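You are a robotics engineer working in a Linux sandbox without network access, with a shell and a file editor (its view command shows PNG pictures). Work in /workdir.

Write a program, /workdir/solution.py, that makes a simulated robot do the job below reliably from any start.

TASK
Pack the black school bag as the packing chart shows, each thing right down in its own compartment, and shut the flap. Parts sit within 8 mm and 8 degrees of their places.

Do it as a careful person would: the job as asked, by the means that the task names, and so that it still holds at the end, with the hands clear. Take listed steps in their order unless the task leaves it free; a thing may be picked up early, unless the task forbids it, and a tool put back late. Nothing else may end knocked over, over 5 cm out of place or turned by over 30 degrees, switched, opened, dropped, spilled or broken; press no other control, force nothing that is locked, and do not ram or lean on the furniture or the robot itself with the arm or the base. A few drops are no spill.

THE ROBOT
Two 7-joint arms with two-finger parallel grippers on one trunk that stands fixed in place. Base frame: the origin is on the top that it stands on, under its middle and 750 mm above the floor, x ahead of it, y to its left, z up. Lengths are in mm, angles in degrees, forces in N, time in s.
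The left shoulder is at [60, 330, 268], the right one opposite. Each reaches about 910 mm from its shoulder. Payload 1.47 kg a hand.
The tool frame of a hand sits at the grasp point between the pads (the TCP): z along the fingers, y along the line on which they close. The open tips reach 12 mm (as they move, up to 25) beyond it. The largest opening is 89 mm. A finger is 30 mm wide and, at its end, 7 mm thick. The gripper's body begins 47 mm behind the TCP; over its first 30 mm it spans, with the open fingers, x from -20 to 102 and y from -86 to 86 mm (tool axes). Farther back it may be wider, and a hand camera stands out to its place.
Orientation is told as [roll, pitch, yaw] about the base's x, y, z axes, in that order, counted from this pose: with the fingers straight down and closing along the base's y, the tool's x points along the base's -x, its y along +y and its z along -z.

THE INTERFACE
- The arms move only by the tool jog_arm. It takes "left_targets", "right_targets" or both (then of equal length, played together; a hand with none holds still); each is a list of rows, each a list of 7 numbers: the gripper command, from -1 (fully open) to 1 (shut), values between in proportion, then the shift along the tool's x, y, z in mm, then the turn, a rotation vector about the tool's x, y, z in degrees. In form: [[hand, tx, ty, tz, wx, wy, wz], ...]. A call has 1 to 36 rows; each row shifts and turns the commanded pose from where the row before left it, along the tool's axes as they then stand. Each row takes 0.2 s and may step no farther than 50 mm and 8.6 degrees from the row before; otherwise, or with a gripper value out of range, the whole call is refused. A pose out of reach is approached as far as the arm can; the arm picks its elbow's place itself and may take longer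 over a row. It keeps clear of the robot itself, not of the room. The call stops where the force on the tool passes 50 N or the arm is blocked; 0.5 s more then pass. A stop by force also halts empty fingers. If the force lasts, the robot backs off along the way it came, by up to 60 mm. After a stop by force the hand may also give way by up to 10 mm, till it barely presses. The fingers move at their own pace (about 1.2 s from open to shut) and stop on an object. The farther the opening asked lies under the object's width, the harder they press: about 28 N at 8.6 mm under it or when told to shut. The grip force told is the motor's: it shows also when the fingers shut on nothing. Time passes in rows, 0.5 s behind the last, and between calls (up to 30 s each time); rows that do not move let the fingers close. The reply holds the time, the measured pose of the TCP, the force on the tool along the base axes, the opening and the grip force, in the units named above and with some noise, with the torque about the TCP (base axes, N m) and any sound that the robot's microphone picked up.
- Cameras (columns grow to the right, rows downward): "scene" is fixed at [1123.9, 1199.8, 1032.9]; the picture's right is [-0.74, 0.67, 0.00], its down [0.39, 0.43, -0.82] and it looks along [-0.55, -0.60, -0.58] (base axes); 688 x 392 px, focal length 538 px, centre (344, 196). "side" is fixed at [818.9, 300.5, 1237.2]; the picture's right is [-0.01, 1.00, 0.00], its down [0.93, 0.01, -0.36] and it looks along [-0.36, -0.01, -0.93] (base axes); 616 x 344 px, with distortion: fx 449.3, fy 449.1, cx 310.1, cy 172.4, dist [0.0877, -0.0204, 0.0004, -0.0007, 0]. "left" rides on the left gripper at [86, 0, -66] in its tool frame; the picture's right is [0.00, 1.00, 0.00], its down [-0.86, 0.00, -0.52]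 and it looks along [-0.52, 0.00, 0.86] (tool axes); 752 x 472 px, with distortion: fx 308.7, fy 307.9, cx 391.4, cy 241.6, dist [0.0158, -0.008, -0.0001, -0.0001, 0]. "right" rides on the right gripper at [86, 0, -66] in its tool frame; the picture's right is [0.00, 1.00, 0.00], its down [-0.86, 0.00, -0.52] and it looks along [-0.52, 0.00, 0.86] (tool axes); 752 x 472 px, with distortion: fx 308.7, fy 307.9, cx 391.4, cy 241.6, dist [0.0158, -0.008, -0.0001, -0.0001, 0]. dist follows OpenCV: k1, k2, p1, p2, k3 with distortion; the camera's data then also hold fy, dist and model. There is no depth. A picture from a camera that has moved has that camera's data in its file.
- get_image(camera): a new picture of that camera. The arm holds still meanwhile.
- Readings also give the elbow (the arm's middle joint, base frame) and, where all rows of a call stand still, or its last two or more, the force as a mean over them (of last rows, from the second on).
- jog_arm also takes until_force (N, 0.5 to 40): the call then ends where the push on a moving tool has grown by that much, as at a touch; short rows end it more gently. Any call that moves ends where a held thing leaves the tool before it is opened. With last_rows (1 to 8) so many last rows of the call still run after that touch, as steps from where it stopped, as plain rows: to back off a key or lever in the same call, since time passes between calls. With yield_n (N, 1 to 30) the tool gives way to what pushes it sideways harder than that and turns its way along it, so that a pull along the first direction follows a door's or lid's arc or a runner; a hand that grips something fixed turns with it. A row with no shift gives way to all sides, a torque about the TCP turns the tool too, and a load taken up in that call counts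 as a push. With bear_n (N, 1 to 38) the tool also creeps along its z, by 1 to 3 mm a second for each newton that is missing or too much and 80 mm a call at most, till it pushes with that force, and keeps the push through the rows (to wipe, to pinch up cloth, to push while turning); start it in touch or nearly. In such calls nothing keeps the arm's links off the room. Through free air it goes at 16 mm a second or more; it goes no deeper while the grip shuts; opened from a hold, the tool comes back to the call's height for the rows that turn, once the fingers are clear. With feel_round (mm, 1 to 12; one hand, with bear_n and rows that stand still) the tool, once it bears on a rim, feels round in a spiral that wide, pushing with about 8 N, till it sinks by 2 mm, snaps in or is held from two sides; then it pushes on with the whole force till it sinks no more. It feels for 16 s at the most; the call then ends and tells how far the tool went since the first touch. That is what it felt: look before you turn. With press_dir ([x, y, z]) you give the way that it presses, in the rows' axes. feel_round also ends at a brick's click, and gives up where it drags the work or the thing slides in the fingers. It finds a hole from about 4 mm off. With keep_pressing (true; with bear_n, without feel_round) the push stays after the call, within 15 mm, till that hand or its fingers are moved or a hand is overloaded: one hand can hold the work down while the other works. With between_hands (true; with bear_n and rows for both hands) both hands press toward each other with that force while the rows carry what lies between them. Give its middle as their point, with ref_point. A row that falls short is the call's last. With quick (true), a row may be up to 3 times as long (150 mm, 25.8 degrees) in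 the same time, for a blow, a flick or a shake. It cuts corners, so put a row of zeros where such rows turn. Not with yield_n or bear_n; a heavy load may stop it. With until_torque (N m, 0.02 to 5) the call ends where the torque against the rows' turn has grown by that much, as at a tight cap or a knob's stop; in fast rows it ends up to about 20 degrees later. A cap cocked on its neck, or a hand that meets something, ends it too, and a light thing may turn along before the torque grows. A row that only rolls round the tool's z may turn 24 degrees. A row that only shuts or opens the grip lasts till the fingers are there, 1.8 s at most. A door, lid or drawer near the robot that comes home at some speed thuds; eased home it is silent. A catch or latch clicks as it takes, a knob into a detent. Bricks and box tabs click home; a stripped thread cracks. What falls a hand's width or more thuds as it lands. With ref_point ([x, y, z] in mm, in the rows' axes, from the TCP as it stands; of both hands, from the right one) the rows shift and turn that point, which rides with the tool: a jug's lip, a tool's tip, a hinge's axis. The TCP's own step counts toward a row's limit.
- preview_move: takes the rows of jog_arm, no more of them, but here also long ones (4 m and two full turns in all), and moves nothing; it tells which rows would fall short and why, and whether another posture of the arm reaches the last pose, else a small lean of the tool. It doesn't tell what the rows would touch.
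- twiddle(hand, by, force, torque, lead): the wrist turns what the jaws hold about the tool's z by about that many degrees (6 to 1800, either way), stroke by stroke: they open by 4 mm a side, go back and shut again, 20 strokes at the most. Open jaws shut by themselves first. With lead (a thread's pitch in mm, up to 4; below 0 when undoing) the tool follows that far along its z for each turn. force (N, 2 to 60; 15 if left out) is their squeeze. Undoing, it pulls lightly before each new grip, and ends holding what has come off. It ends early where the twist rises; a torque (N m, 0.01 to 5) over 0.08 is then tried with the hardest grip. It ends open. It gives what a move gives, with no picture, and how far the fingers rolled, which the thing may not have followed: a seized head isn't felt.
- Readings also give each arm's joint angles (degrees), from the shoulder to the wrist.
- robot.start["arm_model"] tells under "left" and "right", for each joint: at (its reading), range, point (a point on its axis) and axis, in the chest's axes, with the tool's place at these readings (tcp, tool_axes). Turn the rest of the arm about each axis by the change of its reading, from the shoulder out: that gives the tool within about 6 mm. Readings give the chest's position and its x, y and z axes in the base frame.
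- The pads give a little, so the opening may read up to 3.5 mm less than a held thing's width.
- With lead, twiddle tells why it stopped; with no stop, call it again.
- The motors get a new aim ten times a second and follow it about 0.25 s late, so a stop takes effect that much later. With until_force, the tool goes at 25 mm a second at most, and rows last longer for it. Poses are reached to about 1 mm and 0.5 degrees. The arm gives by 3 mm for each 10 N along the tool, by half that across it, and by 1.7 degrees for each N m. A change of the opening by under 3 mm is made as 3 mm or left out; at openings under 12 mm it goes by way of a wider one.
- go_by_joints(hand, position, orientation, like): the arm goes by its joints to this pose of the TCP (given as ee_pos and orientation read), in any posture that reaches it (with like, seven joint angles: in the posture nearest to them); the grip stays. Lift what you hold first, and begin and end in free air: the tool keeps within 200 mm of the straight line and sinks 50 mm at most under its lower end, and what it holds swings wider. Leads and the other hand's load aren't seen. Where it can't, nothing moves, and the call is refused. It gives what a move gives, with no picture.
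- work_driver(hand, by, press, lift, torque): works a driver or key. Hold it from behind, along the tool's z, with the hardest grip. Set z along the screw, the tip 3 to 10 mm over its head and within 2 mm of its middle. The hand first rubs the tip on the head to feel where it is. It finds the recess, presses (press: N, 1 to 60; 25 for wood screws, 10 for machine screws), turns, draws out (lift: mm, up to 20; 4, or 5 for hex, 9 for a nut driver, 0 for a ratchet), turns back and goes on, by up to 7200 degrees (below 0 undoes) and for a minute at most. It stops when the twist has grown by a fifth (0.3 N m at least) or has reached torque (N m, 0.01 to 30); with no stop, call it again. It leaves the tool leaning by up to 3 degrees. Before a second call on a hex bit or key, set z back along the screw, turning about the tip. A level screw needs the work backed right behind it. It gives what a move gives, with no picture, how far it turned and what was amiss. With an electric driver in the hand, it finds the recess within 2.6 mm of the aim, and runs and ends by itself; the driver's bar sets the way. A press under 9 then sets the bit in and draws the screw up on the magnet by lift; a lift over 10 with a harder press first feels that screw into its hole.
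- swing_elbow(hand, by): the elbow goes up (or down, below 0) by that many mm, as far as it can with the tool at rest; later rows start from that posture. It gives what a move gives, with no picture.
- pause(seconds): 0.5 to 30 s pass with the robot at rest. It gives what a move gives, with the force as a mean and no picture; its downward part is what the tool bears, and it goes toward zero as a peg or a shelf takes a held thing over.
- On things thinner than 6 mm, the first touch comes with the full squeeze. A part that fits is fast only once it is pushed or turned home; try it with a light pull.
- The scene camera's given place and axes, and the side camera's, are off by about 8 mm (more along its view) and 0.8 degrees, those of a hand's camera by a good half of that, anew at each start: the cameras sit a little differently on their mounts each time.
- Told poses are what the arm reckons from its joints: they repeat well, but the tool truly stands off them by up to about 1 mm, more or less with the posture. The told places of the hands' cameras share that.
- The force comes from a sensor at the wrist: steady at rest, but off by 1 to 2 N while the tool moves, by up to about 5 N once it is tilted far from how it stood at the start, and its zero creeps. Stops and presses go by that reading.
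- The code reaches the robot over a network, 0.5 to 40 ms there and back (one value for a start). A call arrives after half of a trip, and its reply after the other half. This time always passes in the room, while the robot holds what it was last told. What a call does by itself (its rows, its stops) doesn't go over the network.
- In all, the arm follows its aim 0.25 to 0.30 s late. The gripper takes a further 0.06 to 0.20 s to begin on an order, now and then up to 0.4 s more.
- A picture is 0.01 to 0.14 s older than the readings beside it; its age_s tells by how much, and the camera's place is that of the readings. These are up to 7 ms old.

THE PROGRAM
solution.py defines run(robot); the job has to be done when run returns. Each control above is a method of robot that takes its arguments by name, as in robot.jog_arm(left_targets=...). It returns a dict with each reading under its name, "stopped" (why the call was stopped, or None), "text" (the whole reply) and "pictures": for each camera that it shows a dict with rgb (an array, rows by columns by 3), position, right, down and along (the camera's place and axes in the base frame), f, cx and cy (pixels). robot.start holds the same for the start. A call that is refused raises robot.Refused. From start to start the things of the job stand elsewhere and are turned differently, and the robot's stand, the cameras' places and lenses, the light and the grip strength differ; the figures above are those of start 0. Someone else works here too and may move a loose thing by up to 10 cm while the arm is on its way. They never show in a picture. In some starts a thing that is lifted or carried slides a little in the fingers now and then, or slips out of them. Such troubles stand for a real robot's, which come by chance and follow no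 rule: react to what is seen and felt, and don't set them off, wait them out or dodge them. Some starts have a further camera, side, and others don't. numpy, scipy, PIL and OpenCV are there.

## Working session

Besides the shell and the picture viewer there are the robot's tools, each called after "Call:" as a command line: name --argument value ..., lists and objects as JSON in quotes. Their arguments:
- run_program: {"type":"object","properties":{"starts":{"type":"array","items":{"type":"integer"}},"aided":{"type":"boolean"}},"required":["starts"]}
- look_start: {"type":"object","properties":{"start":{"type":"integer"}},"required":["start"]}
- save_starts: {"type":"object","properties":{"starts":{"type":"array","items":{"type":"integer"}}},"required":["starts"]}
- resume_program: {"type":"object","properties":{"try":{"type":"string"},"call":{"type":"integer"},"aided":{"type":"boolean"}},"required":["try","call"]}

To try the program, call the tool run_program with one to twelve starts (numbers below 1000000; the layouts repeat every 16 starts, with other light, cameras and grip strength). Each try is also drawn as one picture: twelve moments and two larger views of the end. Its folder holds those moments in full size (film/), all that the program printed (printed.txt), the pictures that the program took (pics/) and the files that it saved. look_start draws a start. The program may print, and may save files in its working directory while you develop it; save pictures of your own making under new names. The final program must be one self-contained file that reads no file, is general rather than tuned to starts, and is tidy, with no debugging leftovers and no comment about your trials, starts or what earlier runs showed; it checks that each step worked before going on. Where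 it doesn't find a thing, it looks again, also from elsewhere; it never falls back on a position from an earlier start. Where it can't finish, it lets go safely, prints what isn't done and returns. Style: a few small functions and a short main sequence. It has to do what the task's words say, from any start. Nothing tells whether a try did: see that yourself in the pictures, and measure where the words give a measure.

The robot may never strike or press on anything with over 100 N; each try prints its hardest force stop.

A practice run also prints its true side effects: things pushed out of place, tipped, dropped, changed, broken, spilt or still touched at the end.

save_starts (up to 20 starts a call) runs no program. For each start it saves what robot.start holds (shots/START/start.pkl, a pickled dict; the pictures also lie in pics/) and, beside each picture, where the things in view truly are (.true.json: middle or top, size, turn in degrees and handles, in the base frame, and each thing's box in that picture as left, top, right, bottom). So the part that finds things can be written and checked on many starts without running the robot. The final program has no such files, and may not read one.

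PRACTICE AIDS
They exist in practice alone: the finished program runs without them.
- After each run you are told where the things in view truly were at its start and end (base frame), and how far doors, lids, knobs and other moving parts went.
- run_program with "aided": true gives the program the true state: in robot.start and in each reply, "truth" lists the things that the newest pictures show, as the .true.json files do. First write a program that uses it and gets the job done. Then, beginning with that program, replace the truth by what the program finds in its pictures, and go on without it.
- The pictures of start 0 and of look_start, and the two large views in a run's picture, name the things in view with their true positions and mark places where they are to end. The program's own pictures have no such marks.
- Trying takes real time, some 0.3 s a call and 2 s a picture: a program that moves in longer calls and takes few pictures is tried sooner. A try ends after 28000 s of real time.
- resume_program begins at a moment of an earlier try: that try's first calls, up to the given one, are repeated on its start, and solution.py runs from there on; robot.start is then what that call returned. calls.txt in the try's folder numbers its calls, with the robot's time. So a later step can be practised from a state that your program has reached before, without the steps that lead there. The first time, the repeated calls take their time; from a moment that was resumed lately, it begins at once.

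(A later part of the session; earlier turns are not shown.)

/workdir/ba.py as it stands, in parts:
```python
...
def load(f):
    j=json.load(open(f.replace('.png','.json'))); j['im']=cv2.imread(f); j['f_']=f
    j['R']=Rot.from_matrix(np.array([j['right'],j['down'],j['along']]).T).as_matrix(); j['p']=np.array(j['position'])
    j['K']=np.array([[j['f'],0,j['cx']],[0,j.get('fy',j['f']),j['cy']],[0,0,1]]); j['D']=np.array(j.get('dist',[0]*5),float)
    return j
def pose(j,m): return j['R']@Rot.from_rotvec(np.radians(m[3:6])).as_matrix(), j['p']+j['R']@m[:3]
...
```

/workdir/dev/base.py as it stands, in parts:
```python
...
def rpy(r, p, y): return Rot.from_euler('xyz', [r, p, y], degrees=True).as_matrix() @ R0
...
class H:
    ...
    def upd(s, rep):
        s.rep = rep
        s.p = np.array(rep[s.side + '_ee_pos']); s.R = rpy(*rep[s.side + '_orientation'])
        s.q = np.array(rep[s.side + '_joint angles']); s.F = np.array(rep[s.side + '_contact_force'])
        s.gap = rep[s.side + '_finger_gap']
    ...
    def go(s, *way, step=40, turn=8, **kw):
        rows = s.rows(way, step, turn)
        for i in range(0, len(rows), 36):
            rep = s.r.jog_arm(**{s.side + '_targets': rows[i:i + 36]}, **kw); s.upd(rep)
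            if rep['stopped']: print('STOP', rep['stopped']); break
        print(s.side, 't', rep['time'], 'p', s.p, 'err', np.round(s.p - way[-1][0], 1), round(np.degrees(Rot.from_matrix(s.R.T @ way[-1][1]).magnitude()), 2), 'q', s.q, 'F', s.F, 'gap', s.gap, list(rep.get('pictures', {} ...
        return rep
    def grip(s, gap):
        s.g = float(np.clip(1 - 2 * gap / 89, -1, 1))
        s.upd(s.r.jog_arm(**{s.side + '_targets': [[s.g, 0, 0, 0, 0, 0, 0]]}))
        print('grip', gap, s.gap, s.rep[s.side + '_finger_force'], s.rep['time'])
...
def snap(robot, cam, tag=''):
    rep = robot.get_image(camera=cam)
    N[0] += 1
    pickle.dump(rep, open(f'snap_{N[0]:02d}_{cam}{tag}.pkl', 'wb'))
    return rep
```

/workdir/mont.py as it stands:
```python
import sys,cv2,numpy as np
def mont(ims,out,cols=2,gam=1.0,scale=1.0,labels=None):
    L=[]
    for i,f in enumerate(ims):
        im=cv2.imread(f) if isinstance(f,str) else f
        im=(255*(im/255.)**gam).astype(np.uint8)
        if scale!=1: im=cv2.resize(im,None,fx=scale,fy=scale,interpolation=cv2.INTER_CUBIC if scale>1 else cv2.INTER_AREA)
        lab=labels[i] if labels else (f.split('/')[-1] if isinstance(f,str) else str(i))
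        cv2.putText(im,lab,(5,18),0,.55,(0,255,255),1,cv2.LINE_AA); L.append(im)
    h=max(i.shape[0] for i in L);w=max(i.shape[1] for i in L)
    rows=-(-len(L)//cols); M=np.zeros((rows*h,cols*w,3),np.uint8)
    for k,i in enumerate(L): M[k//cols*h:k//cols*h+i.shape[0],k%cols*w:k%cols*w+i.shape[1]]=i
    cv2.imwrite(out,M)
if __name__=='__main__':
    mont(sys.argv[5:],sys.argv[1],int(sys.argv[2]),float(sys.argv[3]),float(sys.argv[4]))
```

```bash
cd /workdir; cat > shapefit.py <<'E'
# dev: parametric multi-view edge fit
from ba import *
def proj(v,m,X):
    R,p=pose(v,m); c=(X-p)@R; x=c[:,:2]/np.maximum(c[:,2:],1); r2=(x*x).sum(1,keepdims=True); D=v['D']
    x=x*(1+D[0]*r2+D[1]*r2*r2); return x*np.diag(v['K'])[:2]+v['K'][:2,2], c[:,2], r2[:,0]
def hidden(o,X,B):
    d=X-o; d=np.where(abs(d)<1e-6,1e-6,d)
    t0=(B[None,:,0]-o)/d[:,None]; t1=(B[None,:,1]-o)/d[:,None]
    a=np.minimum(t0,t1).max(2); b=np.maximum(t0,t1).min(2)
    return ((a<b)&(a<1)&(b>0)).any(1)
def fingers(v,m,cam):
    g=v['im'].shape; M=np.zeros(g[:2],np.uint8); dy=0 if cam=='left' else 22; dx=0 if cam=='left' else 8
    for poly in ([(245,278),(282,278),(295,340),(255,435),(255,472),(30,472),(135,395)],[(505,278),(545,278),(665,395),(752,460),(752,472),(545,472),(545,435),(492,340)],[(0,432),(752,432),(752,472),(0,472)]):
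        cv2.fillPoly(M,[np.array(poly)+[dx,dy]],1)
    return M
def bag(q):
    E=[];B=[]
    def top(x0,x1,y0,y1,z,sides):
        B.append([[x0+.4,y0+.4,0],[x1-.4,y1-.4,z-.4]])
        if 'b' in sides:E.append(([x0,y0+3,z],[x0,y1-3,z],[1,0,0]))
        if 'f' in sides:E.append(([x1,y0+3,z],[x1,y1-3,z],[-1,0,0]))
        if 'r' in sides:E.append(([x0+1,y0,z],[x1-1,y0,z],[0,1,0]))
        if 'l' in sides:E.append(([x0+1,y1,z],[x1-1,y1,z],[0,-1,0]))
    w=q['w'];W=q['W']
    for i in '1234': top(q['x'+i]-w/2,q['x'+i]+w/2,-W,q['yc']-w/2,q['z'+i],'bfr')
    top(q['xb'],q['xf'],q['yc']-w/2,q['yc']+w/2,q['zc'],'rlb')
    top(q['x5']-w/2,q['x5']+w/2,q['yc']+w/2,W,q['z5'],'bfl')
    top(q['x6'],q['xf'],q['yc']+w/2,W,q['z6'],'bl')
    top(q['x4']+w/2,q['xf'],q['yt']-w/2,q['yt']+w/2,q['zt'],'rl')
    top(q['x4']+w/2,q['x7'],q['yt']+w/2,q['yc']-w/2,q['z7'],'f')
    top(q['x8'],q['xf'],q['yt']+w/2,q['yc']-w/2,q['z7'],'b')
    for s in(-1,1):
        for e in(-1,1): E.append(([-54,s*q['yp']+e*q['rp'],q['zp']],[76,s*q['yp']+e*q['rp'],q['zp']],[0,-e,0]) if e*s<0 else ([-54,s*q['yp']+e*q['rp'],q['zp']],[-53,s*q['yp']+e*q['rp'],q['zp']],[0,-e,0]))
        B.append([[-59,min(s*(W+.5),s*154),0],[79,max(s*(W+.5),s*154),168]])
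    B.append([[q['xf']+.4,-W,0],[q['xo']-.4,W,q['zf']-.4]]); B.append([[-60,-W,0],[q['xb']-.5,W,174]])
    E.append(([q['xo'],-150,q['zf']],[q['xo'],-110,q['zf']],[1,0,0]));E.append(([q['xo'],110,q['zf']],[q['xo'],150,q['zf']],[1,0,0]))
    E.append(([q['x4']+6,-W,q['zd']],[q['xf']-3,-W,q['zd']],[0,1,0]))
    return np.array(E,float),np.array(B,float)
q0=dict(w=4,W=152,x1=-27.3,x2=-10.8,x3=16.6,x4=33.4,z1=123,z2=117,z3=111,z4=105,yc=86,zc=115,xb=-55,xf=77,x5=6.3,z5=108,x6=47.8,z6=98,yt=-3.5,zt=106,x7=41.2,x8=70.2,z7=105,yp=154,rp=1.5,zp=172,xo=80,zf=110,zd=45)
def run(sets,model,q0,free,bp0,out):
    V=[]
    for k,(d,cam,ids) in enumerate(sets):
        for i in ids:
            v=load(f'{d}/pics/{i:03d}_{cam}.png'); v['k']=k; v['mask']=fingers(v,0,cam)
            v['g']=cv2.GaussianBlur((255*(v['im'].mean(2)/255.)**.6).astype(np.float32),(0,0),.7); V.append(v)
    x=np.r_[bp0,np.concatenate([pickle.load(open(d+'/mount.pkl','rb'))[cam] for d,cam,_ in sets]),[q0[k] for k in free],np.zeros(6*len(V))]
    ns=len(sets); E0,_=model(q0); idx=[];fr=[]
    for i,e in enumerate(E0):
        n=max(1,int(np.linalg.norm(e[1]-e[0])/4)); idx+=[i]*n; fr+=list((np.arange(n)+.5)/n)
    idx=np.array(idx);fr=np.array(fr)[:,None]
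    def unpack(x):
        q=dict(q0); q.update(zip(free,x[3+6*ns:])); E,B=model(q); R=Rot.from_euler('z',x[2],degrees=True).as_matrix(); c=np.r_[x[:2],0]
        P=E[idx,0]*(1-fr)+E[idx,1]*fr; T=E[idx,1]-E[idx,0]; T/=np.linalg.norm(T,axis=1,keepdims=True)
        return q,P,T,E[idx,2],B,R,c
    nu=lambda x,j,v: x[3+6*v['k']:9+6*v['k']]+x[3+6*ns+len(free)+6*j:][:6]
    for rng in (6,5,4,3,3,2,2):
        q,P,T,N,B,R,c=unpack(x); obs=[]
        for j,v in enumerate(V):
            m=nu(x,j,v); X=P@R.T+c; u,z,r2=proj(v,m,X); t=proj(v,m,X+T@R.T)[0]-u; t/=np.linalg.norm(t,axis=1,keepdims=True)+1e-9
            n=np.c_[-t[:,1],t[:,0]]; n*=np.sign(((proj(v,m,X+N@R.T)[0]-u)*n).sum(1))[:,None]
            ok=(z>20)&(r2<2)&(u[:,0]>8)&(u[:,0]<744)&(u[:,1]>8)&(u[:,1]<464)&~hidden(R.T@(pose(v,m)[1]-c),P,B)
            ok[ok]=v['mask'][u[ok,1].astype(int),u[ok,0].astype(int)]==0
            if ok.sum()==0: obs.append(None); continue
            s=np.arange(-rng-1,rng+1.01,.25); S=(u[ok,None]+s[None,:,None]*n[ok,None]-.5).astype(np.float32)
            pr=cv2.remap(v['g'],S[...,0],S[...,1],cv2.INTER_CUBIC); g=pr[:,8:]-pr[:,:-8]; k=g.argmax(1); gm=g.max(1)
            good=(gm>5)&(k>0)&(k<g.shape[1]-1); ii=np.where(ok)[0][good]
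            obs.append((ii,u[ii]+s[4:-4][k[good],None]*n[ii],n[ii])); v['u']=u[ok]
        def res(x):
            q,P,T,N,B,R,c=unpack(x); o=[]
            for j,(v,ob) in enumerate(zip(V,obs)):
                if ob is not None: o.append(((proj(v,nu(x,j,v),P[ob[0]]@R.T+c)[0]-ob[1])*ob[2]).sum(1))
            r=np.concatenate(o); sc=rng/5; r=np.sign(r)*sc*np.sqrt(np.log1p((r/sc)**2))
            return np.r_[r,(x[3+6*ns+len(free):].reshape(-1,6)*[6,6,6,35,35,35]).ravel(),.05*(x[3+6*ns:3+6*ns+len(free)]-[q0[k] for k in free])]
        x=least_squares(res,x,max_nfev=8).x; r=res(x)
    q=unpack(x)[0]; print('rms',np.sqrt((r**2).mean()),len(r),'pose',x[:3].round(2),'mounts',x[3:3+6*ns].round(2)); print({k:round(float(a),1) for k,a in q.items()})
    print(x[3+6*ns+len(free):].reshape(-1,6).round(2))
    ims=[]
    for v in V:
        im=cv2.resize((255*(v['im']/255.)**.6).astype(np.uint8),None,fx=2,fy=2,interpolation=cv2.INTER_CUBIC)
        for a in v.get('u',[]): cv2.circle(im,(int(a[0]*2*16-8),int(a[1]*2*16-8)),14,(0,255,0),-1,cv2.LINE_AA,4)
        ims.append(im)
    for i,im in enumerate(ims): cv2.imwrite(f'v/{out}{i}.png',im)
    return x,q
if __name__=='__main__':
    d='runs/004_start0'
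    x,q=run([(d,'left',[2,4,7,9,11,14,16,18,25,28,33])],bag,q0,[k for k in q0 if k not in('x1','yp','rp')],[340,228,-1],'f')
E
time python3 shapefit.py
```

```text
rms 0.30393819237573816 6943 pose [337.1  227.64  -0.63] mounts [-1.15  6.19 -8.46  0.09  0.04 -0.26]
{'w': 7.1, 'W': 149.9, 'x1': -27.3, 'x2': -10.4, 'x3': 16.6, 'x4': 33.1, 'z1': 122.8, 'z2': 117.7, 'z3': 113.2, 'z4': 107.9, 'yc': 85.6, 'zc': 113.7, 'xb': -50.6, 'xf': 77.1, 'x5': 10.5, 'z5': 109.3, 'x6': 50.8, 'z6': 98.6, 'yt': -3.1, 'zt': 105.2, 'x7': 44.4, 'x8': 73.1, 'z7': 104.4, 'yp': 154.0, 'rp': 1.5, 'zp': 172.4, 'xo': 83.8, 'zf': 114.6, 'zd': 40.5}
[[-0.01 -0.29  0.02  0.05  0.    0.02]
 [ 0.06  0.08  0.1  -0.02  0.02 -0.  ]
 [ 0.13 -0.05  0.09  0.01  0.02 -0.01]
 [-0.02 -0.04 -0.03  0.01 -0.   -0.  ]
 [-0.04  0.17  0.04 -0.02 -0.01  0.01]
 [-0.07 -0.08  0.06  0.01 -0.01  0.01]
 [-0.01 -0.1   0.03  0.02 -0.   -0.01]
 [-0.    0.21 -0.22 -0.04  0.   -0.  ]
 [-0.05 -0.04 -0.06  0.01 -0.01  0.  ]
 [ 0.14  0.16  0.02 -0.02  0.03 -0.01]
 [-0.14 -0.02 -0.06  0.   -0.03 -0.  ]]
real	0m15.663s
user	0m25.488s
sys	0m0.365s
```

View /workdir/v/f5.png

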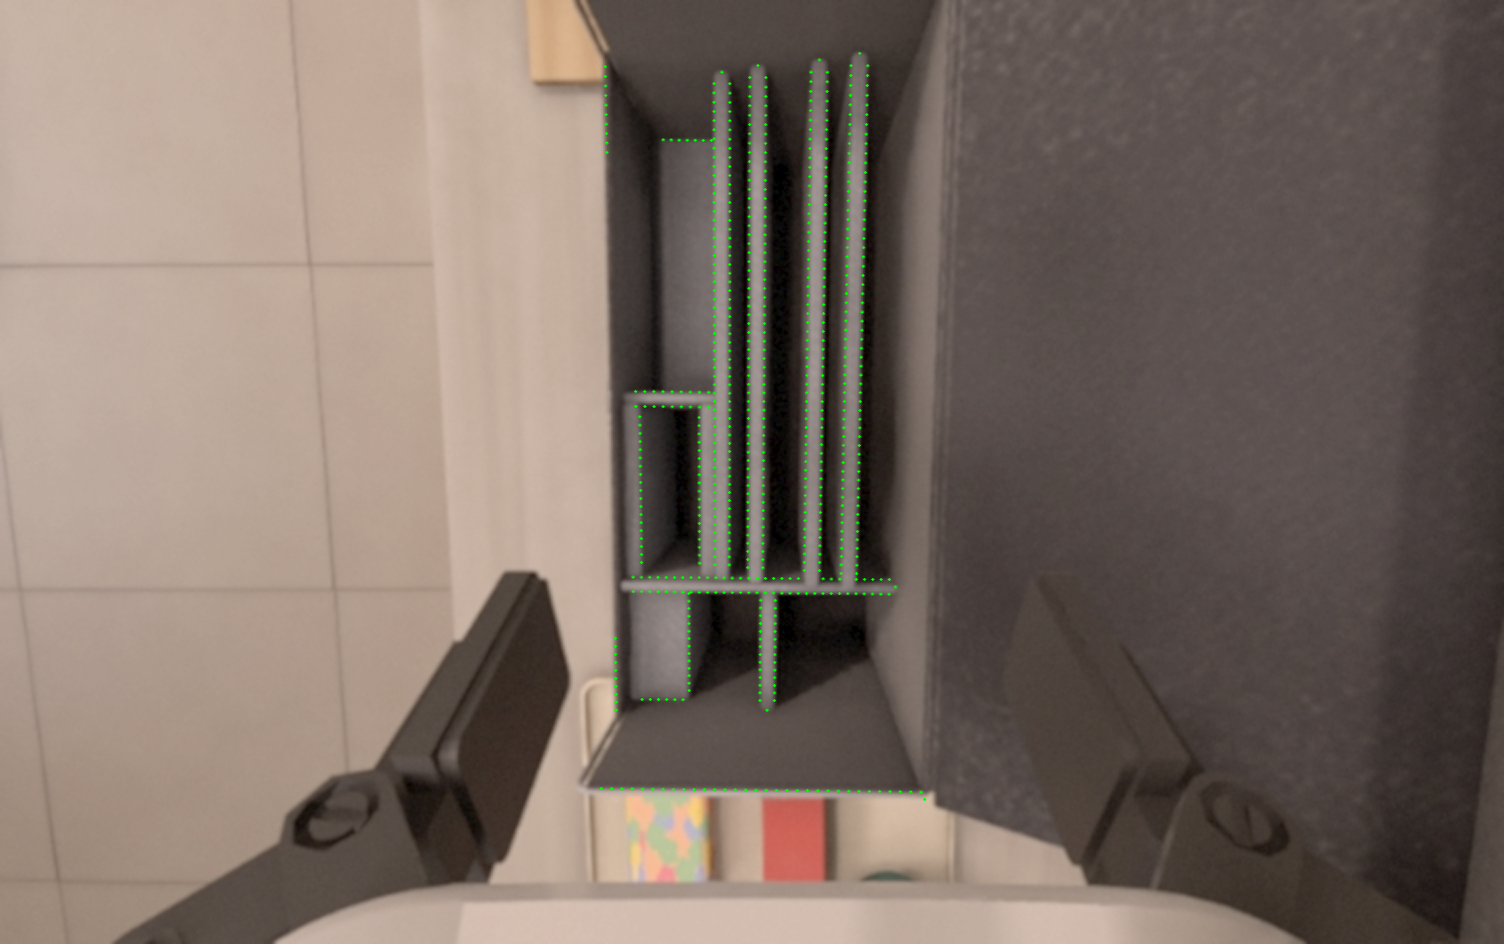

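```bash
cd /workdir; cat > dev/e2.py <<'E'
def run(robot):
    L, R = H(robot, 'left'), H(robot, 'right')
    def st(h, tag, rep):
        h.upd(rep); print(tag, rep['time'], h.p, rep[h.side + '_orientation'], h.F, h.gap, rep['stopped'])
    R.go(([373, -100, 330], rpy(0, 0, -90)))
    st(R, 'pause', robot.pause(seconds=0.5)); st(R, 'pause', robot.pause(seconds=1.5))
    for d in (0, 0, .3, .3, .3, .3, -.5, -.5, -.5, 2, -2):
        st(R, 'row %g' % d, robot.jog_arm(right_targets=[[-1, 0, d, 0, 0, 0, 0]]))
    for d in (.2, .2, .2, -.2, -.2, -.2):
        st(R, 'rot %g' % d, robot.jog_arm(right_targets=[[-1, 0, 0, 0, 0, 0, d]]))
    for d in (40, 40, -40, -40):
        st(R, 'long %g' % d, robot.jog_arm(right_targets=[[-1, 0, d, 0, 0, 0, 0]]))
    L.go(([400, 480, 400], rpy(0, 0, 90)))
    R.go(([360, 150, 330], rpy(0, 0, -90)), ([360, 170, 240], rpy(0, 0, -90))); snap(robot, 'right')
    R.go(([360, 280, 240], rpy(0, 20, -90))); snap(robot, 'right')
    R.go(([400, 330, 260], rpy(0, 20, -90))); snap(robot, 'right')
    R.go(([400, 150, 260], rpy(0, 20, -90))); snap(robot, 'right')
    R.go(([380, 230, 270], rpy(0, 0, -180))); snap(robot, 'right')
    R.go(([320, 230, 270], rpy(0, 0, -180))); snap(robot, 'right')
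    R.go(([440, 230, 220], rpy(0, -20, -180))); snap(robot, 'right')
    R.go(([380, 230, 330], rpy(0, 0, -180)), ([360, 230, 330], rpy(0, 0, -270))); snap(robot, 'right')
    R.go(([350, 290, 250], rpy(0, 0, -270))); snap(robot, 'right')
    R.go(([350, 130, 250], rpy(0, 20, -270))); snap(robot, 'right')
    R.go(([400, 100, 350], rpy(0, 0, -180)), ([400, 0, 350], rpy(0, 0, -90)))
    R.go(([440, 230, 380], rpy(0, 20, -20))); snap(robot, 'right')
    R.go(([450, 0, 350], rpy(0, 0, -90)), ([500, 50, 350], rpy(0, 0, -90)))
    for g in (89, 44, 18, 7):
        R.grip(g)
        L.go(([400, 330, 350], rpy(0, 0, 180)), ([480, 240, 330], rpy(0, -50, 270))) if g == 89 else None
        snap(robot, 'left'); snap(robot, 'right')
    R.grip(89)
    R.go(([500, 50, 350], rpy(0, 0, -175))); snap(robot, 'left')
    R.grip(18); snap(robot, 'left')
E
cat dev/base.py dev/e2.py > solution.py
```

```text
(no output)
```

Call:
run_program --starts '[0]'

```text
start 0: the program ran to its end; ended at 70 s after 67 calls; force stops 0; side effects: none; picture: runs/005_start0/film.png
truly, at the start (base frame, mm): school bag middle [340.0, 228.0, 87.0], turned 89.0 degrees; frosted document case middle [277.0, -102.0, 89.0], turned 91.0 degrees; white magazine middle [325.0, -101.0, 86.0], turned 91.0 degrees; beige reading book middle [373.0, -100.0, 83.0], turned 91.0 degrees; green exercise book middle [421.0, -99.0, 80.0], turned 91.0 degrees; red dictionary middle [336.0, 499.0, 54.0], turned 91.0 degrees; small pencil tin middle [469.0, -98.0, 88.0], turned 91.0 degrees; small teal flask middle [270.0, 571.0, 82.0], turned 91.0 degrees; flowered pencil case middle [416.0, 509.0, 20.0], turned -179.0 degrees; school bag flap middle [202.0, 229.0, 240.0], turned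 to 150.0 degrees (shut 0.0, open 150.0); school things tray middle [351.0, 514.0, 6.0], turned 91.0 degrees; book rack middle [373.0, -100.0, 28.0], turned 91.0 degrees
truly, at the end (base frame, mm): school bag middle [340.0, 228.0, 87.0], turned 89.0 degrees; frosted document case middle [277.0, -102.0, 89.0], turned 91.0 degrees; white magazine middle [325.0, -101.0, 86.0], turned 91.0 degrees; beige reading book middle [373.0, -100.0, 83.0], turned 91.0 degrees; green exercise book middle [421.0, -99.0, 80.0], turned 91.0 degrees; red dictionary middle [336.0, 499.0, 54.0], turned 91.0 degrees; small pencil tin middle [469.0, -98.0, 88.0], turned 91.0 degrees; small teal flask middle [270.0, 571.0, 82.0], turned 91.0 degrees; flowered pencil case middle [416.0, 509.0, 20.0], turned -179.0 degrees; school bag flap middle [202.0, 229.0, 240.0], turned to 150.0 degrees (shut 0.0, open 150.0); book rack middle [373.0, -100.0, 28.0], turned 91.0 degrees; school things tray middle [351.0, 514.0, 6.0], turned 91.0 degrees
truly, parts that move: school bag flap turns from 0 (shut) to 150 (open) degrees: 150 at the start, 150 to 150 on the way, 150 at the end
one
long -40 20.8 [412.8 -99.9 330.3] [0.1, -0.1, -90.1] [-0.4  0.   0.3] 88.8 None
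long -40 21.5 [372.4 -99.9 329.7] [0.0, -0.2, -90.0] [-0.7  0.1 -0.1] 88.8 None
left t 24.6 p [399.6 480.6 399.8] err [-0.4  0.6 -0.2] 0.3 q [ 43.5 -32.9 -46.2 106.4 -23.   97.1 -90.5] F [-0.1  0.1  0.1] gap 88.8 []
right t 27.1 p [360.5 170.3 241.1] err [0.5 0.3 1.1] 0.1 q [ 81.7  24.3 -28.8  85.8  11.9  72.9 -38.3] F [ 0.1 -0.2  0.5] gap 88.8 []
right t 28.3 p [359.8 279.9 241.3] err [-0.2 -0.1  1.3] 0.11 q [ 79.5  30.4 -24.5  81.7  27.2  55.2 -42.9] F [-0.5  0.2  0.5] gap 88.8 []
right t 29.3 p [400.  330.  259.6] err [ 0.   0.  -0.4] 0.3 q [ 70.1  47.5 -21.6  50.2  28.6  68.8 -39.3] F [0.  0.4 0.2] gap 88.8 []
right t 30.9 p [399.7 150.2 259.1] err [-0.3  0.2 -0.9] 0.42 q [ 76.7  11.7 -28.2 104.1  23.6  51.9 -53. ] F [-0.4  0.2 -0.4] gap 88.8 []
right t 33.8 p [379.9 230.  269.7] err [-0.1  0.  -0.3] 0.55 q [ 79.2  42.7 -36.5  55.   23.3  88.8  50.2] F [-0.5  0.   0.2] gap 88.8 []
right t 34.9 p [321.1 230.1 270.1] err [1.1 0.1 0.1] 0.3 q [ 90.7  34.7 -39.9  69.4  21.7  82.8  53.5] F [-0.4  0.   0. ] gap 88.8 []
right t 36.3 p [400.  229.8 236.3] err [-40.   -0.2  16.3] 6.51 q [ 59.5  61.7 -27.4  21.8  35.  107.   51.8] F [-0.3 -0.1 -0.4] gap 88.8 []
right t 39.9 p [359.9 230.6 330. ] err [-0.1  0.6  0. ] 0.32 q [ 77.   44.4 -37.9  41.2  25.8 100.2 143.1] F [-0.4 -0.1 -0.2] gap 88.8 []
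right t 41.3 p [349.6 288.2 249.7] err [-0.4 -1.8 -0.3] 0.22 q [ 69.9  62.8 -31.5  18.3  28.1 101.2 150.1] F [ 0.   0.1 -0.5] gap 88.8 []
right t 42.9 p [350.2 130.7 250.6] err [0.2 0.7 0.6] 0.3 q [ 88.8  36.2 -41.5  70.3  10.5  97.  139.6] F [-0.1 -0.2  0.5] gap 88.8 []
right t 48.3 p [3.995e+02 2.000e-01 3.501e+02] err [-0.5  0.2  0.1] 0.14 q [ 69.1  -0.8 -24.6  97.7  -0.4  83.2 -45.3] F [-0.2  0.2  0.1] gap 88.8 []
right t 50.5 p [428.2 163.  370.8] err [-11.8 -67.   -9.2] 21.53 q [ 50.6  48.5 -16.7  22.2  28.4 113.4 -89.4] F [-0.1  0.1 -0.2] gap 88.8 []
right t 53.1 p [500.8  49.4 349.3] err [ 0.8 -0.6 -0.7] 0.1 q [ 56.2  24.5 -22.6  66.3   9.1  91.  -54.4] F [-0.1 -0.1 -0.5] gap 88.8 []
grip 89 88.8 0.0 53.8
left t 59.4 p [479.3 239.6 329. ] err [-0.7 -0.4 -1. ] 0.46 q [ 15.6  -8.7 -26.2 119.5  45.3  82.9  68.1] F [ 0.1 -0.2  0.5] gap 88.8 []
grip 44 44.0 0.1 61.0
grip 18 18.1 0.0 62.4
grip 7 5.9 0.1 63.4
grip 89 88.8 0.0 65.4
right t 68.1 p [500.3  50.2 349.9] err [ 0.3  0.2 -0.1] 0.3 q [ 64.3  26.6 -35.3  65.9  15.2  91.9  27.5] F [-0.3  0.1 -0.1] gap 88.8 []
grip 18 18.4 0.0 69.9
```

```bash
cd /workdir; head -22 runs/005_start0/printed.txt; P=runs/005_start0/pics; ls $P/*.png | xargs -n1 basename | tr '\n' ' '; python3 mont.py v/a.png 2 0.7 1 $(ls $P/*_left.png | tail -6) 
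```

```text
right t 3.0 p [372.8 -99.7 329.3] err [-0.2  0.3 -0.7] 0.37 q [ 77.7 -21.7 -34.  117.7 -12.2  81.1 -42.1] F [-0.3 -0.2  0.2] gap 88.8 []
pause 4.0 [373.  -99.9 329.7] [-0.1, -0.2, -90.0] [-0.2 -0.1  0. ] 88.8 None
pause 6.0 [373.  -99.9 329.6] [-0.1, -0.2, -90.0] [-0.4 -0.3  0. ] 88.8 None
row 0 6.8 [373.  -99.9 329.6] [-0.1, -0.2, -90.0] [-0.2 -0.3  0. ] 88.8 None
row 0 7.5 [373.  -99.9 329.6] [-0.1, -0.2, -90.0] [-0.3 -0.2  0. ] 88.8 None
row 0.3 8.2 [373.  -99.9 329.6] [-0.1, -0.2, -90.0] [-0.2  0.   0.1] 88.8 None
row 0.3 9.0 [373.  -99.9 329.6] [-0.1, -0.2, -90.0] [-0.3  0.   0. ] 88.8 None
row 0.3 9.7 [ 374.5 -100.   329.5] [-0.1, -0.2, -90.0] [-0.3 -0.1 -0.1] 88.8 None
row 0.3 10.4 [ 374.5 -100.   329.5] [-0.1, -0.2, -90.0] [-0.4 -0.2 -0.3] 88.8 None
row -0.5 11.2 [ 374.5 -100.   329.5] [-0.1, -0.2, -90.0] [-0.7 -0.1  0. ] 88.8 None
row -0.5 11.9 [373.  -99.9 329.3] [-0.1, -0.2, -90.0] [-0.4  0.3 -0.1] 88.8 None
row -0.5 12.7 [373.1 -99.8 329.4] [-0.1, -0.2, -90.0] [-0.5  0.3 -0.2] 88.8 None
row 2 13.4 [ 374.5 -100.   329.5] [-0.1, -0.2, -90.0] [-0.4  0.2 -0.1] 88.8 None
row -2 14.1 [ 373.1 -100.1  329.3] [-0.1, -0.2, -90.0] [-0.2  0.3 -0.1] 88.8 None
rot 0.2 14.9 [ 373.1 -100.   329.3] [-0.1, -0.2, -90.0] [-0.1  0.3 -0.1] 88.8 None
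rot 0.2 15.6 [ 373.2 -100.   329.3] [-0.1, -0.2, -90.5] [-0.3  0.   0. ] 88.8 None
rot 0.2 16.4 [ 373.1 -100.   329.3] [-0.1, -0.2, -90.5] [-0.2  0.1  0.1] 88.8 None
rot -0.2 17.1 [ 373.1 -100.   329.3] [-0.1, -0.2, -90.5] [-0.3  0.  -0.1] 88.8 None
rot -0.2 17.8 [ 373.1 -100.   329.3] [-0.1, -0.2, -90.5] [-0.2  0.1 -0.1] 88.8 None
rot -0.2 18.6 [ 373.1 -100.   329.2] [-0.1, -0.2, -90.0] [-0.3  0.   0.1] 88.8 None
long 40 19.3 [ 413.1 -100.6  329.8] [-0.3, -0.2, -90.0] [-0.5 -0.1 -0.2] 88.8 None
long 40 20.0 [ 453.2 -100.1  330.2] [-0.3, -0.2, -90.0] [-0.1  0.3  0.1] 88.8 None
000_left.png 000_right.png 000_scene.png 000_side.png 032_right.png 034_right.png 036_right.png 038_right.png 041_right.png 043_right.png 045_right.png 048_right.png 050_right.png 052_right.png 056_right.png 062_left.png 063_right.png 065_left.png 066_right.png 068_left.png 069_right.png 071_left.png 072_right.png 076_left.png 078_left.png 
```

View /workdir/v/a.png

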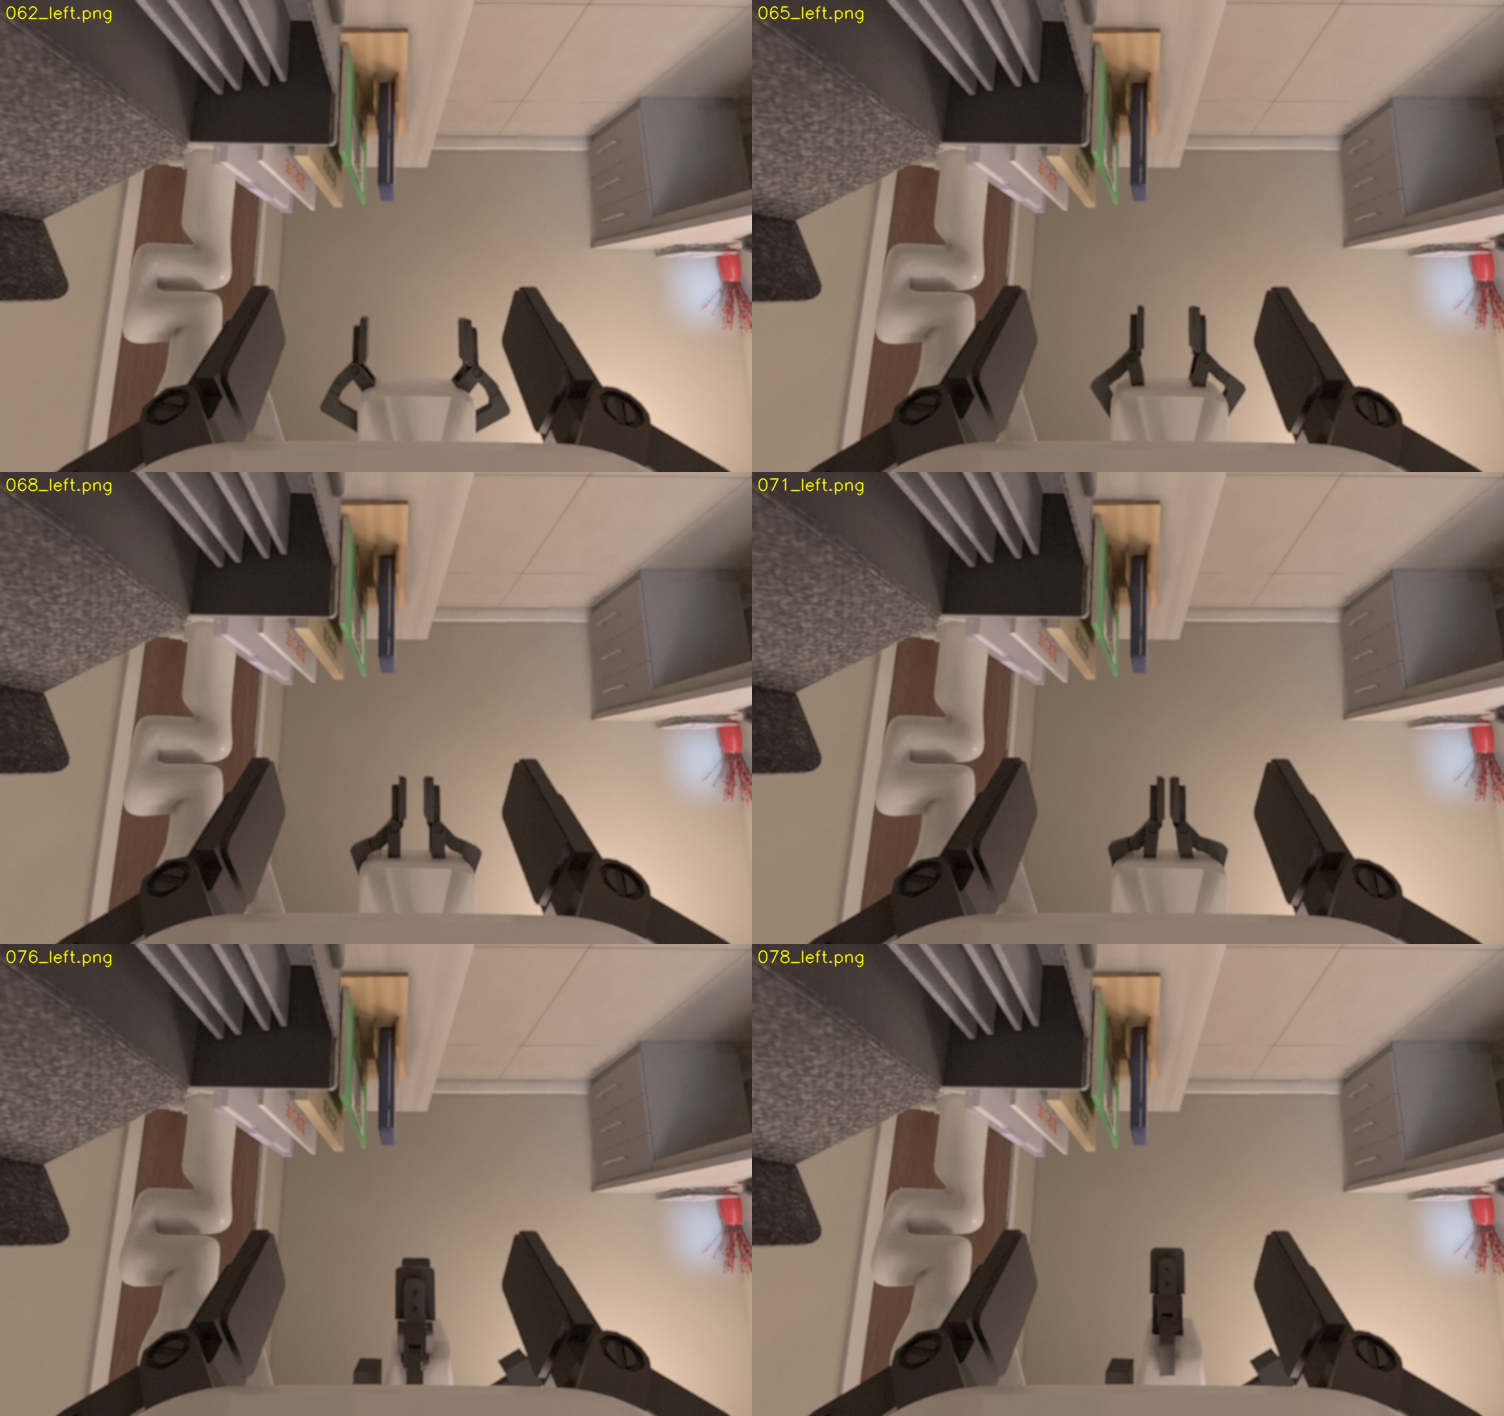

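```bash
cd /workdir; cat > /tmp/fing.py <<'E'
import sys; sys.path.insert(0,'/workdir')
from shapefit import *
m=np.array([-1.15,6.19,-8.46,0.09,0.04,-0.26]); out=[]
for n in (62,65,68,71):
    v=load(f'runs/005_start0/pics/{n:03d}_left.png')
    a=np.arange(-100,100,.4);b=np.arange(-50,110,.4)[::-1]; A,B=np.meshgrid(a,b)
    X=np.c_[500.8+A.ravel(),np.full(A.size,49.4+10),349.3+B.ravel()]
    u=(proj(v,m,X)[0]-.5).astype(np.float32).reshape(*A.shape,2)
    im=cv2.remap((255*(v['im']/255.)**.7).astype(np.uint8),u[...,0],u[...,1],cv2.INTER_CUBIC)
    for t in range(-100,100,10): cv2.line(im,(int((t+100)/.4),0),(int((t+100)/.4),400),(0,255,255) if t%50==0 else (0,150,0),1)
    for t in range(-50,110,10): cv2.line(im,(0,int((110-t)/.4)),(500,int((110-t)/.4)),(0,255,255) if t%50==0 else (0,150,0),1)
    out.append(im)
cv2.imwrite('v/a.png',cv2.resize(np.vstack([np.hstack(out[:2]),np.hstack(out[2:])]),None,fx=1.4,fy=1.4))
E
python3 /tmp/fing.py
sed -i 's/(255\*(v\[.im.\].mean(2)\/255.)\*\*.6).astype(np.float32),(0,0),.7)/(255*(v["im"].mean(2)\/255.)**GAM).astype(np.float32),(0,0),.5)/; s/gm>5/gm>3/; s/^from ba import \*/from ba import *\nGAM=1.0/' shapefit.py
cat > /tmp/sf.py <<'E'
import sys; sys.path.insert(0,'/workdir')
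from shapefit import *
import shapefit
d='runs/005_start0'; pickle.dump({'left':np.array([-1.15,6.19,-8.46,0.09,0.04,-0.26]),'right':np.array([-1.12,2.63,2.,0.67,-0.89,-0.1])},open(d+'/mount.pkl','wb'))
q0.update({'w': 6, 'W': 149.9, 'x1': -30, 'x2': -13.1, 'x3': 13.9, 'x4': 30.4, 'z1': 122.8, 'z2': 117.7, 'z3': 113.2, 'z4': 107.9, 'yc': 85.6, 'zc': 113.7, 'xb': -53.3, 'xf': 74.4, 'x5': 7.8, 'z5': 109.3, 'x6': 48.1, 'z6': 98.6, 'yt': -3.1, 'zt': 105.2, 'x7': 41.7, 'x8': 70.4, 'z7': 104.4, 'yp': 154.0, 'rp': 1.5, 'zp': 172.4, 'xo': 81.1, 'zf': 114.6, 'zd': 40.5})
x,q=run([(d,'right',[32,34,36,38,41,43,45,48,50,52,56])],bag,q0,[k for k in q0 if k not in('x1','yp','rp')],[339.8,227.6,-.63],'f')
E
python3 /tmp/sf.py; python3 -c "
import cv2
cv2.imwrite('/workdir/v/b.png',cv2.resize(cv2.imread('/workdir/runs/005_start0/pics/043_right.png')[40:340,80:700]**1.0*1.6,None,fx=2.8,fy=2.8,interpolation=cv2.INTER_CUBIC))"
```

```text
rms 0.23185809781720876 6157 pose [339.25 227.47  -0.58] mounts [-2.87  0.16  1.    0.13 -0.49 -0.35]
{'w': 5.9, 'W': 150.6, 'x1': -30.0, 'x2': -13.1, 'x3': 13.9, 'x4': 30.8, 'z1': 124.1, 'z2': 119.0, 'z3': 114.1, 'z4': 108.8, 'yc': 85.9, 'zc': 115.2, 'xb': -54.4, 'xf': 74.0, 'x5': 7.9, 'z5': 109.9, 'x6': 49.0, 'z6': 99.7, 'yt': -2.7, 'zt': 105.4, 'x7': 41.2, 'x8': 71.4, 'z7': 104.9, 'yp': 154.0, 'rp': 1.5, 'zp': 175.2, 'xo': 82.3, 'zf': 116.8, 'zd': 40.6}
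[[-0.08  0.06  0.03 -0.01 -0.02  0.01]
 [ 0.17  0.08 -0.02 -0.01  0.02  0.  ]
 [-0.07  0.14 -0.02 -0.02 -0.01  0.  ]
 [-0.06 -0.23  0.05  0.03 -0.01  0.01]
 [ 0.03 -0.23 -0.1   0.02  0.01 -0.01]
 [ 0.05 -0.14  0.2   0.01  0.01 -0.  ]
 [ 0.06  0.36 -0.13 -0.04  0.02 -0.03]
 [-0.07 -0.06  0.01  0.01 -0.01 -0.  ]
 [ 0.11 -0.07 -0.09  0.01  0.01  0.  ]
 [-0.1   0.26  0.01 -0.02 -0.02  0.01]
 [-0.03 -0.17  0.06  0.02 -0.   -0.  ]]/workdir/shapefit.py:54: RuntimeWarning: invalid value encountered in divide
  P=E[idx,0]*(1-fr)+E[idx,1]*fr; T=E[idx,1]-E[idx,0]; T/=np.linalg.norm(T,axis=1,keepdims=True)
[ WARN:0@0.037] global loadsave.cpp:1063 imwrite_ Unsupported depth image for selected encoder is fallbacked to CV_8U.
```

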